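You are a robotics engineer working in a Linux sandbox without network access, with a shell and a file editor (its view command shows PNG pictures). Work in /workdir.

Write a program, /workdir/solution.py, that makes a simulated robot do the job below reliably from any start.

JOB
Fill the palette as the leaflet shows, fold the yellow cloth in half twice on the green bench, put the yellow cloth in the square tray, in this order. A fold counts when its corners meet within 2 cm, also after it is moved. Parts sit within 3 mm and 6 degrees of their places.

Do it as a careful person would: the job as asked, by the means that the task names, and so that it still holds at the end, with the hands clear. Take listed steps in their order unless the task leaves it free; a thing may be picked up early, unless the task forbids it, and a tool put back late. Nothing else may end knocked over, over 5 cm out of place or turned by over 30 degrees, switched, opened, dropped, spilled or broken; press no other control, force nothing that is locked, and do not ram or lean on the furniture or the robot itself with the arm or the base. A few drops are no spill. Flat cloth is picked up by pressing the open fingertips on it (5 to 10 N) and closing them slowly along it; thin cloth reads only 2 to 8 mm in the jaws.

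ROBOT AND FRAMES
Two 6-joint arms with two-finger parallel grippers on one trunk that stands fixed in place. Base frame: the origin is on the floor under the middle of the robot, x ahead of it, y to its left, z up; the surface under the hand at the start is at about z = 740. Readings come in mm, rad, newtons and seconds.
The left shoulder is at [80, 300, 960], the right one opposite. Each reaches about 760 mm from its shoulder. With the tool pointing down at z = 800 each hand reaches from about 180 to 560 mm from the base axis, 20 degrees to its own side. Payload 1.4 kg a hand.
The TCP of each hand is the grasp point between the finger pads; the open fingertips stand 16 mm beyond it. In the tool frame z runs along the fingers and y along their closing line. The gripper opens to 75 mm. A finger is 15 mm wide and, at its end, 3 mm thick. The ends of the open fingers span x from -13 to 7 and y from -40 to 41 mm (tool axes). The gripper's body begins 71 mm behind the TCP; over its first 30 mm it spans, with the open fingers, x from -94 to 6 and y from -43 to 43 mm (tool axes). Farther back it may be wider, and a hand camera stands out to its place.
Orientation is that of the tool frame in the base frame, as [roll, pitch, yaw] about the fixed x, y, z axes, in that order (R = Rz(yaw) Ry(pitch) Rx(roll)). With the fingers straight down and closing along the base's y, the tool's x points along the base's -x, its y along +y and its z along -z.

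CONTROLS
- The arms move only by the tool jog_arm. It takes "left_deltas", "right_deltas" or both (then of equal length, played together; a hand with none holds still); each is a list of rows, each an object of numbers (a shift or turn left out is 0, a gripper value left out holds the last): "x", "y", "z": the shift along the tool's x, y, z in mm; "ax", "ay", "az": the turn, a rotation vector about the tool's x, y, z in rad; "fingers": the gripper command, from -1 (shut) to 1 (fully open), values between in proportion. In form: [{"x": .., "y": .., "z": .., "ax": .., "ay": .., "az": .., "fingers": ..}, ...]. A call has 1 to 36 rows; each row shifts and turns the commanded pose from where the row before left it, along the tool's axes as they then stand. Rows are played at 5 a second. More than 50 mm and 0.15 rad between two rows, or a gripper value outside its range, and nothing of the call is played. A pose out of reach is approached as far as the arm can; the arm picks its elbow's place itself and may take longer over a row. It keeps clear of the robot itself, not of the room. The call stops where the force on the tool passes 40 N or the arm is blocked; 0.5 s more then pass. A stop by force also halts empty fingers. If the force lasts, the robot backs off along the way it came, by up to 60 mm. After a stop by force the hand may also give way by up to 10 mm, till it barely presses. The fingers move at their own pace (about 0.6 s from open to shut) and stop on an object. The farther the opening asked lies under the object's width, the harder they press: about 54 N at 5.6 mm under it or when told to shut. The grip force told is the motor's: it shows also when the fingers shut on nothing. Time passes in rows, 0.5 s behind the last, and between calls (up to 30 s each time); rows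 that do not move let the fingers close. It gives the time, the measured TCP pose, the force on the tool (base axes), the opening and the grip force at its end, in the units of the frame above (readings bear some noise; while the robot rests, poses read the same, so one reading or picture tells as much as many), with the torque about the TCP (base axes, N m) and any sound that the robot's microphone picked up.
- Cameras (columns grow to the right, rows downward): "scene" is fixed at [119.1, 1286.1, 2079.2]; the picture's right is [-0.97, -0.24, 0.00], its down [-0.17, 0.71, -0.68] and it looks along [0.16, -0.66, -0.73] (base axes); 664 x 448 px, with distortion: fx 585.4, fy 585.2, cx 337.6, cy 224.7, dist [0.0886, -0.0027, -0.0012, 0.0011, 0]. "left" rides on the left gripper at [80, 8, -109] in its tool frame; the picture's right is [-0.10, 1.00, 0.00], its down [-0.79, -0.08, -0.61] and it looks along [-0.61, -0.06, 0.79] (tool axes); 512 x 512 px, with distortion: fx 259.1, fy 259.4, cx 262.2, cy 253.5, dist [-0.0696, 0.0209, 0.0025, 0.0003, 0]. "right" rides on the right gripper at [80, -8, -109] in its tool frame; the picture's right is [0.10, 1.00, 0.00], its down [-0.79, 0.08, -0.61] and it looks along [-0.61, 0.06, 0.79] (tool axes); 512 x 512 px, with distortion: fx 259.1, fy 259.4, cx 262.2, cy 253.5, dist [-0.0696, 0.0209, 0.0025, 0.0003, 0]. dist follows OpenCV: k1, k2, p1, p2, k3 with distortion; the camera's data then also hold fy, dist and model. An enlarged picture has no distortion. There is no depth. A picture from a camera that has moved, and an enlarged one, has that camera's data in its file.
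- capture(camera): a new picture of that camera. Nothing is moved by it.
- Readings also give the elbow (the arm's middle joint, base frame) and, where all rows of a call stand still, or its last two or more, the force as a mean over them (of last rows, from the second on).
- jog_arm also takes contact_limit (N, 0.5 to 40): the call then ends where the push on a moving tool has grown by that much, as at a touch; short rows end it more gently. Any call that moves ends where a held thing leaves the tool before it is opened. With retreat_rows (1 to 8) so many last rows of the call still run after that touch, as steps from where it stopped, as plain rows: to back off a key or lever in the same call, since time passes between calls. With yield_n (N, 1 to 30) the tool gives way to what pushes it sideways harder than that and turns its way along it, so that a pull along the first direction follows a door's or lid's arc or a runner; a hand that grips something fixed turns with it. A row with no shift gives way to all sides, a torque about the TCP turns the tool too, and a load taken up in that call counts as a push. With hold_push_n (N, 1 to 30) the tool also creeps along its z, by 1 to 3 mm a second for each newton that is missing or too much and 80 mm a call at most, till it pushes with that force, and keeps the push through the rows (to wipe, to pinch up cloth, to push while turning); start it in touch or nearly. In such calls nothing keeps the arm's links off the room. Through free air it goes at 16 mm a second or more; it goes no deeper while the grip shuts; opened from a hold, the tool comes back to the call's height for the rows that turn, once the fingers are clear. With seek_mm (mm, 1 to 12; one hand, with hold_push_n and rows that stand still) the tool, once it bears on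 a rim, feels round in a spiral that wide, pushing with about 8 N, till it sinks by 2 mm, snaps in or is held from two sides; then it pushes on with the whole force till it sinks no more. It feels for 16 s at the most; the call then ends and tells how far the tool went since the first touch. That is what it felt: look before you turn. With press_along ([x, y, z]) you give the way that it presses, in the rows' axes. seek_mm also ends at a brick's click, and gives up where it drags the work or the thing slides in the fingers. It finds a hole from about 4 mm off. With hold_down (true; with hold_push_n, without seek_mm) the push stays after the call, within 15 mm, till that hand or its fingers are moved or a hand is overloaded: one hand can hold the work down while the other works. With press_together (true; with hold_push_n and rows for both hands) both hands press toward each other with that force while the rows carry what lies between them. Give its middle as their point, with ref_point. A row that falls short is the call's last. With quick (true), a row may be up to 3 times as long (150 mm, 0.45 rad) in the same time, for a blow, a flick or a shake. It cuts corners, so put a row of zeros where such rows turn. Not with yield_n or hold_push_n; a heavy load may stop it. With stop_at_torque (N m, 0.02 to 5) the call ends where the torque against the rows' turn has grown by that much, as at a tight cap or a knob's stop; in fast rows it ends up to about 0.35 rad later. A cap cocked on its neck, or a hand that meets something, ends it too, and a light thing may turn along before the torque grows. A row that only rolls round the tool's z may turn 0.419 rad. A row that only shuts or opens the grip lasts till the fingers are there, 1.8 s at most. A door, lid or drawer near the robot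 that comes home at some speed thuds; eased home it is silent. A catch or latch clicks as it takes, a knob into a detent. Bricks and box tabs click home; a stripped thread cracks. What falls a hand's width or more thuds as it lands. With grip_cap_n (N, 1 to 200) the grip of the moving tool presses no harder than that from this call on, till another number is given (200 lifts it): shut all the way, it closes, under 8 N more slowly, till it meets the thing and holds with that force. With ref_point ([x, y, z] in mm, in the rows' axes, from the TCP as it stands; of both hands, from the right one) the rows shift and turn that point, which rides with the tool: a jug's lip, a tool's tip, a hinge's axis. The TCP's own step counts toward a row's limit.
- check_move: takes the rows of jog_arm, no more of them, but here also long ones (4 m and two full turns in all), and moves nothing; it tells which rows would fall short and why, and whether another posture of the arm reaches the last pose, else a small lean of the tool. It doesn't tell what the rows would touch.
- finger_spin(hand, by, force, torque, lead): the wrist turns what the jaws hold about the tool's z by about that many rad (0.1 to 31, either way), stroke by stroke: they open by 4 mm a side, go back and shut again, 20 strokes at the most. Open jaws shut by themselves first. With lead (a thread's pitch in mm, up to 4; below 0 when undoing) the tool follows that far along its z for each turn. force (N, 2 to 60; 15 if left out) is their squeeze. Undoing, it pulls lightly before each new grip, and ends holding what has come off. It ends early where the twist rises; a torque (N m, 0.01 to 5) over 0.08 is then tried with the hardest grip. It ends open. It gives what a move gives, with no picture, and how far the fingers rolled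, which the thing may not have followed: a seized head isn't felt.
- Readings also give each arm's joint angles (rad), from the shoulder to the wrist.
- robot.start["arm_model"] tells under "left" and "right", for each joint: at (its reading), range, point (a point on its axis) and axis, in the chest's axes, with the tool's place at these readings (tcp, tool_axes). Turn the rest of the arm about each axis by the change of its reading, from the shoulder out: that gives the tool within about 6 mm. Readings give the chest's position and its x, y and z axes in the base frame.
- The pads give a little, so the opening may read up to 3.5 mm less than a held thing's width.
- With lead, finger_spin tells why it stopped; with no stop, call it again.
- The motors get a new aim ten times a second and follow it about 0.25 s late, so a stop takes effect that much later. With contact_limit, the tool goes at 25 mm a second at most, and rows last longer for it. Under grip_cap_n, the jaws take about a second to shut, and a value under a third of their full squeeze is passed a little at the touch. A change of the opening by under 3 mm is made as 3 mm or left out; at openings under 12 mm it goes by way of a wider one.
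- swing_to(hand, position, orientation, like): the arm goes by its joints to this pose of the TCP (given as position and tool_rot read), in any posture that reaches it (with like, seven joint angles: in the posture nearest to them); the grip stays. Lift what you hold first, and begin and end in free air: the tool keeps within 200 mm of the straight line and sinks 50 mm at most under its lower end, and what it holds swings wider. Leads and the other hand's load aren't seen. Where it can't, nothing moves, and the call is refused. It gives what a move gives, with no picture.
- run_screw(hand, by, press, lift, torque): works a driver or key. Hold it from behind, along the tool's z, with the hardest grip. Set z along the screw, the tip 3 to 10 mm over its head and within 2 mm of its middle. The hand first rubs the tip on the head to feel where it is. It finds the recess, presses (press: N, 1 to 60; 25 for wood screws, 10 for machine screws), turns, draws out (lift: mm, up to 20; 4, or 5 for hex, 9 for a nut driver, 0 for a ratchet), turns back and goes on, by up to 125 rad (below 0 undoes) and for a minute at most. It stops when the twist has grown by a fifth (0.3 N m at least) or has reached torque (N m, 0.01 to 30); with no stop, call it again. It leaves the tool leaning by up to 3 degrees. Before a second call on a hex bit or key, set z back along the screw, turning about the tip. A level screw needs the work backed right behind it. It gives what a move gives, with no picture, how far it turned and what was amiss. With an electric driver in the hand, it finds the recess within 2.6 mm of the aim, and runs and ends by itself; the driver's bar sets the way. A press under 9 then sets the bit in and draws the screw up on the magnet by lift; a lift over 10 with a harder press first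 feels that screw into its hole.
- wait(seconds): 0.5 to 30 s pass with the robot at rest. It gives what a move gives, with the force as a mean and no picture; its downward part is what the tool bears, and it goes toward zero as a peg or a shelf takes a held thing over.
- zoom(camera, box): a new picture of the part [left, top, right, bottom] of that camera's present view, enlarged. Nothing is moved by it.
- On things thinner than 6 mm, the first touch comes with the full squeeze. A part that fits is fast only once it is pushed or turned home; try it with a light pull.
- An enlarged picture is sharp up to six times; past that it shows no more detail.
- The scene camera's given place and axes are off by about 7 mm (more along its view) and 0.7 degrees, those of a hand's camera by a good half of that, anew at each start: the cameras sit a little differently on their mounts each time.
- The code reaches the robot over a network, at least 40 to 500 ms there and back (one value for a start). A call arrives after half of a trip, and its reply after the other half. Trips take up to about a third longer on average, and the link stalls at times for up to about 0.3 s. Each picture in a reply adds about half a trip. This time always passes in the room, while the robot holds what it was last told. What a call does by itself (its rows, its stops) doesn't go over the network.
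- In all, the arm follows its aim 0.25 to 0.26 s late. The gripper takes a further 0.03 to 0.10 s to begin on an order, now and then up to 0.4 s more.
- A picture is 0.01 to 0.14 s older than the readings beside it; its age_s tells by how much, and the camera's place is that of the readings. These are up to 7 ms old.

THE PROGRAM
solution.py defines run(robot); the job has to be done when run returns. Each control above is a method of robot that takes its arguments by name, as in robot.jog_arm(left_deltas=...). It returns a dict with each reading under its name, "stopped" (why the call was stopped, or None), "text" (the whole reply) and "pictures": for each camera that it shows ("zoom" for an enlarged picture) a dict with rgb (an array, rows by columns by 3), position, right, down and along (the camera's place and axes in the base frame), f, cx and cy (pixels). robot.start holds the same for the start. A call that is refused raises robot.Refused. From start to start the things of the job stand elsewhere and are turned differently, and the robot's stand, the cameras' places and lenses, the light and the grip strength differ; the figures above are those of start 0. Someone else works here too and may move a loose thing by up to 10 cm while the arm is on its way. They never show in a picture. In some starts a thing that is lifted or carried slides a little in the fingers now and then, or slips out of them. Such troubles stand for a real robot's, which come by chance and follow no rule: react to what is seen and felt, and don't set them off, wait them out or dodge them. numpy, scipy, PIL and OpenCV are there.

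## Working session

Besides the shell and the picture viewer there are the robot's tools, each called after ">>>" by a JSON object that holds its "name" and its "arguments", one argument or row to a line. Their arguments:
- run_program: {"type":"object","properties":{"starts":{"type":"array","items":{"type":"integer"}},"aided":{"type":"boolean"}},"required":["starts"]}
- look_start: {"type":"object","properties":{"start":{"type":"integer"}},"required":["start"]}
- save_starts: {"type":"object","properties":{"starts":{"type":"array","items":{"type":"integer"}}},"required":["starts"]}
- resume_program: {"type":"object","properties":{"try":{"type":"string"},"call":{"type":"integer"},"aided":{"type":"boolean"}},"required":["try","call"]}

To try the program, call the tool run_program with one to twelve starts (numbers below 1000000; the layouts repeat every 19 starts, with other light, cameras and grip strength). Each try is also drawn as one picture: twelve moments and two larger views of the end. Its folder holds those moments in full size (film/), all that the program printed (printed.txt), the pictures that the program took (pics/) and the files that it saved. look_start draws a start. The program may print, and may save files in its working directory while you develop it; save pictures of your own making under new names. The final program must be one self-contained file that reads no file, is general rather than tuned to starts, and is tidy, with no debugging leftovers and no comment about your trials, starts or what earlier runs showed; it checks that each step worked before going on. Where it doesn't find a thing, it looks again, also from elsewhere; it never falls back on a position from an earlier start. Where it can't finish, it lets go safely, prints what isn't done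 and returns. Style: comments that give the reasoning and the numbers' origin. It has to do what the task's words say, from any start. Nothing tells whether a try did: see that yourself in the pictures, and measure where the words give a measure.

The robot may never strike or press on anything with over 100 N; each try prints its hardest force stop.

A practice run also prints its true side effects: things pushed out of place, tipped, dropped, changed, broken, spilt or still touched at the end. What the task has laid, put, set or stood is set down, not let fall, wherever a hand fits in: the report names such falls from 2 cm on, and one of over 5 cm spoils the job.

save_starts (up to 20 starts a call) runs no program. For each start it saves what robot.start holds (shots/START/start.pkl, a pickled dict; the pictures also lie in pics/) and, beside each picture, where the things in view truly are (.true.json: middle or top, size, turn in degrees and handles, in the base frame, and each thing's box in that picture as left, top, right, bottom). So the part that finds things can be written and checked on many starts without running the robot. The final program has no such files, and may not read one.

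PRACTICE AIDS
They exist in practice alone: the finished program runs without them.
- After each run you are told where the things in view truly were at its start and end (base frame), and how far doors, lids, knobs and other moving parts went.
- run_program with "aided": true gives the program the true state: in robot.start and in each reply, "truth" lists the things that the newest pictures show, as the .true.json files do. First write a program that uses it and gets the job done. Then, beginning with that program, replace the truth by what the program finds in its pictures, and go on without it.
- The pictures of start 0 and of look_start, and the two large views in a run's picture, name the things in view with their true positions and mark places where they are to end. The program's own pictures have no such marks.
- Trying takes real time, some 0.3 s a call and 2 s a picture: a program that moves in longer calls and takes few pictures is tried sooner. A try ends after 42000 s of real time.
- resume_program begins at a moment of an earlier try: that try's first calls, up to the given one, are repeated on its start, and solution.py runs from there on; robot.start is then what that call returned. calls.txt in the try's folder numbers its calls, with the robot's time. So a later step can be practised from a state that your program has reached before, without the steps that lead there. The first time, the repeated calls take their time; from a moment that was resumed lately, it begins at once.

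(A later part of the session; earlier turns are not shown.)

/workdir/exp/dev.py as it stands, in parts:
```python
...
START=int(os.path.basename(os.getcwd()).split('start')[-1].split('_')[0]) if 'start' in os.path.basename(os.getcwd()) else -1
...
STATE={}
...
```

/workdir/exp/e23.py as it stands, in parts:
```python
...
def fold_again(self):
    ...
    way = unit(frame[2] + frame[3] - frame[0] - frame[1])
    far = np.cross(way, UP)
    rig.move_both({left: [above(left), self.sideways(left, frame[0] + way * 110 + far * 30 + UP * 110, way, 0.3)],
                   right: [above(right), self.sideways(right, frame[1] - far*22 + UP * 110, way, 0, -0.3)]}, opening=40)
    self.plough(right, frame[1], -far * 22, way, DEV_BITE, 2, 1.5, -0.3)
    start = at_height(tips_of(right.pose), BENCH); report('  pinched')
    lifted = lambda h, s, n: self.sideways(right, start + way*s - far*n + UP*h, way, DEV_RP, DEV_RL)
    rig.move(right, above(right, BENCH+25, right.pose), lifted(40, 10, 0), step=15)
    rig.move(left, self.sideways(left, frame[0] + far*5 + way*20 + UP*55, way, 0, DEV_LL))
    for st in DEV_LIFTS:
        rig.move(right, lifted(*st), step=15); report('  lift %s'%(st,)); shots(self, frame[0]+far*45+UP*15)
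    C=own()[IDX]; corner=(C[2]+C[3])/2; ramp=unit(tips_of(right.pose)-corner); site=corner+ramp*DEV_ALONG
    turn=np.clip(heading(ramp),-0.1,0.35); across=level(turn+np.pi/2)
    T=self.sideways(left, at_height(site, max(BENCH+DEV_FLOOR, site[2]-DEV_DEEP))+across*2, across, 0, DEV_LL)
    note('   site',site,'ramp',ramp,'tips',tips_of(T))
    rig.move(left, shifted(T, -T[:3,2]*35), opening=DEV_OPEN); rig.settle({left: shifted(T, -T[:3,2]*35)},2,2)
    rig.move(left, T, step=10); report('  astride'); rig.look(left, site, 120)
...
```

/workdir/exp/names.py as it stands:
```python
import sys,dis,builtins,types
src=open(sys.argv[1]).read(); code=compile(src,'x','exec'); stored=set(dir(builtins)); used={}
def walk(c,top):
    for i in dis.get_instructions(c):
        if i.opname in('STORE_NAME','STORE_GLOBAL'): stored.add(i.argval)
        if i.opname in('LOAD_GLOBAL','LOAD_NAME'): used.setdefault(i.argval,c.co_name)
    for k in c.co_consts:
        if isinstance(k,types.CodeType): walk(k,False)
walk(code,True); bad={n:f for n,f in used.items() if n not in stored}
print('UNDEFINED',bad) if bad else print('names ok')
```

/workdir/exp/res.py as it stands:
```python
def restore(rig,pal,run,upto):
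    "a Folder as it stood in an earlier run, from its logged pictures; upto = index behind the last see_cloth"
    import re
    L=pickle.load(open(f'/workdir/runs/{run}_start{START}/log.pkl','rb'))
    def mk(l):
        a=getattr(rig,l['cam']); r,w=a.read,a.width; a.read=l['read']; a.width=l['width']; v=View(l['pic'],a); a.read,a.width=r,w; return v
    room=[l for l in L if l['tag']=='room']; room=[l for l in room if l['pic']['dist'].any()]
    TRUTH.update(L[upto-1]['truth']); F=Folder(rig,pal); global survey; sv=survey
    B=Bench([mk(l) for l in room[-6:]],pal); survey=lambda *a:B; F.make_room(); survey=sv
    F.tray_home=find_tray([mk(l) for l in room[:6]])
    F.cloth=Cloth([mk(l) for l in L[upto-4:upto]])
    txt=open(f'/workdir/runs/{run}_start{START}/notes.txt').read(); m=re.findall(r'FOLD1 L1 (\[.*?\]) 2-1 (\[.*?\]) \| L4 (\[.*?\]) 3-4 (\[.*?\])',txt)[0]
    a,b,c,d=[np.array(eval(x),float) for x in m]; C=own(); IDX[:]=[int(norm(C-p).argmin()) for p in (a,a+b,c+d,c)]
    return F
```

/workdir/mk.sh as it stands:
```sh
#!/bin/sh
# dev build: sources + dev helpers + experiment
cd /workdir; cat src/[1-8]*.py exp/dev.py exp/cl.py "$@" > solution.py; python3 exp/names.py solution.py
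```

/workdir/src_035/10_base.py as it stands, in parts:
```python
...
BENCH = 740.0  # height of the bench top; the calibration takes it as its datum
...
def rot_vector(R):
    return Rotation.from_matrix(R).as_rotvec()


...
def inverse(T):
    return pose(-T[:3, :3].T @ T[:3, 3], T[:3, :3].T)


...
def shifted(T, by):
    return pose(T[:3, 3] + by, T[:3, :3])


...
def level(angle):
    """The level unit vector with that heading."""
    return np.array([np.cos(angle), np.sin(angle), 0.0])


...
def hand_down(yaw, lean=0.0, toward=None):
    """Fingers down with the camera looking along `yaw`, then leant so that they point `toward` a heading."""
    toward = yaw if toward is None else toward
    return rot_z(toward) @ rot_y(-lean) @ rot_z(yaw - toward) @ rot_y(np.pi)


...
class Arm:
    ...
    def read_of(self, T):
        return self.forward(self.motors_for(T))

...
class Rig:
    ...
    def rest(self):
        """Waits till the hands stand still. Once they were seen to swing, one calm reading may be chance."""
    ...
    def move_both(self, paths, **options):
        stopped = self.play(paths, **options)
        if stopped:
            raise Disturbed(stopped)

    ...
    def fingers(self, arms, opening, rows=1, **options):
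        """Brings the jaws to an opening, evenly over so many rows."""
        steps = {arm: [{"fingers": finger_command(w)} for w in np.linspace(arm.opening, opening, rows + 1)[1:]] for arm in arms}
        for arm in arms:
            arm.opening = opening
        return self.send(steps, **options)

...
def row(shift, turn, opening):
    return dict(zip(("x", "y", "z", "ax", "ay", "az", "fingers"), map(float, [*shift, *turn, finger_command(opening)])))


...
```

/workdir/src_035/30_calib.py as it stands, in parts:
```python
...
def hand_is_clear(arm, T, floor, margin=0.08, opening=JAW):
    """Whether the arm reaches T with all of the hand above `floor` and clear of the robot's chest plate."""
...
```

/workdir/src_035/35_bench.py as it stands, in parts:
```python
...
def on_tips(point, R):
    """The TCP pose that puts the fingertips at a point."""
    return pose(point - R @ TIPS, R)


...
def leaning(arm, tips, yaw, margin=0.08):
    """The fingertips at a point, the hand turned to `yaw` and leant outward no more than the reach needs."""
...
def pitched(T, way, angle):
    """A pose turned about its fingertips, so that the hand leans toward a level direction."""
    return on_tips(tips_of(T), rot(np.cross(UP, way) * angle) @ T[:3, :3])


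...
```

```bash
cd /workdir; sed -i "s/frame\[0\] + far\*5 + way\*20 + UP\*55/frame[0] + far*20 + way*20 + UP*55/" exp/e23.py; ./mk.sh exp/common.py exp/res.py exp/e23.py >/dev/null; python3 exp/t6.py 25 | cut -c1-170 | head -12; grep -n "FOLD1" -A3 runs/036_start25/notes.txt | cut -c1-250; sed -n 155,160p runs/036_start25/calls.txt | cut -c1-200
```

```text
  pinched              {'wrist': 217, 'x': 313, 'gap': 42} [[320.0, -37.0, 850.0], [417.0, -117.0, 755.0]] [np.float64(0.38), np.float64(0.23)]
  lift (55, 15, 5)     {'gap': 35, 'wrist': 254, 'x': 176} [[312.0, -127.0, 795.0], [411.0, -102.0, 795.0]] [np.float64(0.26), np.float64(0.14)]
  lift (75, 21, 10)    {'gap': 31, 'wrist': 282, 'x': 176} [[312.0, -127.0, 795.0], [406.0, -96.0, 815.0]] [np.float64(0.26), np.float64(0.15)]
  lift (92, 25, 12)    {'gap': 22, 'wrist': 271, 'x': 176} [[312.0, -127.0, 795.0], [404.0, -92.0, 832.0]] [np.float64(0.26), np.float64(0.13)]
  astride              {'gap': 25, 'wrist': 236, 'x': 175} [[337.0, -120.0, 751.0], [404.0, -92.0, 832.0]] [np.float64(0.2), np.float64(0.13)]
  gripped w 4.0        {'gap': 20, 'wrist': 233, 'x': 180} [[337.0, -120.0, 751.0], [404.0, -92.0, 832.0]] [np.float64(0.2), np.float64(0.13)]
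  up                   {'gap': 22, 'wrist': 241, 'x': 185} [[319.0, -92.0, 802.0], [414.0, -100.0, 802.0]] [np.float64(0.4), np.float64(0.26)]
  close                {'gap': 42, 'wrist': 255, 'x': 295} [[314.0, 117.0, 798.0], [408.0, 110.0, 798.0]] [np.float64(0.62), np.float64(0.24)]
  over                 {'gap': 42, 'wrist': 256, 'x': 197} [[313.0, 150.0, 756.0], [408.0, 142.0, 756.0]] [np.float64(0.62), np.float64(0.2)]
  open                 {'gap': 43, 'wrist': 257, 'x': 197} [[313.0, 150.0, 756.0], [406.0, 125.0, 800.0]] [np.float64(0.62), np.float64(0.22)]
  free                 {'gap': 59, 'wrist': 289, 'x': 196} [[312.0, 185.0, 771.0], [406.0, 125.0, 800.0]] [np.float64(0.65), np.float64(0.22)]
FOLD2                  {'gap': 98, 'wrist': 326, 'x': 199} [[286.0, 157.0, 800.0], [229.0, -519.0, 984.0]] [np.float64(0.61), np.float64(0.1)]
61:FOLD1 L1 [285, 164, 748] 2-1 [-4, -2, 1] | L4 [293, -141, 743] 3-4 [7, 2, 3] d [5, 8] top 759.0 log 38
62-  rim left corner [ 296.7 -141.4  740. ] [3.8 6.2 0. ] rim [ 342.8 -144.7  740. ] log 38
63-    pressed slid [ 0.2 -1.2 10. ] tilt 4.2 w 39.6 F [-0.5  0.7  7.9] L1 [285, 164, 748] 2-1 [-4, -2, 0] | L4 [293, -141, 742] 3-4 [10, 0, 4] d [4, 11] top 759.0 log 39
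64-    shut slid [ 2.3 -5.5  9.8] tilt 5.6 w 23.7 F [-0.8  1.2  6.8] L1 [285, 153, 749] 2-1 [-9, -4, -1] | L4 [295, -152, 743] 3-4 [11, 0, 2] d [10, 11] top 760.0 log 40
155 200.0 s jog_arm
156 201.1 s wait
157 201.2 s zoom
158 201.3 s zoom
159 205.1 s jog_arm
160 206.3 s jog_arm
```

>>> {"name": "resume_program", "arguments": {
  "try": "036_start25",
  "call": 158,
  "aided": true
}}

```text
start 25: the program ran to its end; ended at 235 s after 30 calls; force stops 0; side effects: quay tray was pushed out of place; quay cloth is still touched; picture: runs/037_start25/film.png
truly, at the start (base frame, mm): china palette middle [308.0, 319.0, 748.0], turned -83.0 degrees; yellow paint pan middle [583.0, 380.0, 749.0], turned 164.0 degrees; orange paint pan middle [419.0, 216.0, 749.0], turned -5.0 degrees; red paint pan middle [509.0, 373.0, 758.0], turned 118.0 degrees; purple paint pan middle [517.0, 426.0, 758.0], turned -71.0 degrees; blue paint pan middle [560.0, 216.0, 749.0], turned -49.0 degrees; green paint pan middle [430.0, 411.0, 758.0], turned 0.0 degrees; brown paint pan middle [503.0, 499.0, 758.0], turned 125.0 degrees; black paint pan middle [433.0, 314.0, 758.0], turned 170.0 degrees; yellow cloth middle [404.0, 81.0, 760.0], its own corners [[336.0, 107.0, 741.0], [390.0, 15.0, 741.0], [444.0, -7.0, 741.0], [530.0, 174.0, 741.0]], 25% lying open; green bench top [600.0, 300.0, 740.0], turned -90.0 degrees; square tray top [339.0, -134.0, 745.0], turned -94.0 degrees; square tray middle [339.0, -134.0, 755.0], turned -94.0 degrees; pan board middle [465.0, 380.0, 744.0], turned -90.0 degrees
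truly, at the end (base frame, mm): china palette middle [308.0, 319.0, 748.0], turned -83.0 degrees; yellow paint pan middle [583.0, 380.0, 749.0], turned 164.0 degrees; orange paint pan middle [419.0, 216.0, 749.0], turned -5.0 degrees; red paint pan middle [509.0, 373.0, 758.0], turned 118.0 degrees; purple paint pan middle [517.0, 426.0, 758.0], turned -71.0 degrees; blue paint pan middle [560.0, 216.0, 749.0], turned -49.0 degrees; green paint pan middle [430.0, 411.0, 758.0], turned 0.0 degrees; brown paint pan middle [503.0, 499.0, 758.0], turned 125.0 degrees; black paint pan middle [433.0, 314.0, 758.0], turned 170.0 degrees; yellow cloth middle [360.0, 18.0, 756.0], its own corners [[283.0, 158.0, 749.0], [342.0, -141.0, 745.0], [339.0, -143.0, 741.0], [289.0, 160.0, 749.0]], 40% lying open; green bench top [600.0, 300.0, 740.0], turned -90.0 degrees; square tray middle [368.0, -311.0, 755.0], turned -90.0 degrees
EXC Disturbed('the hand fell short') [('main', 2441), ('fold_again', 2404), ('move', 311), ('move_both', 308)]
real 335 235.5
```

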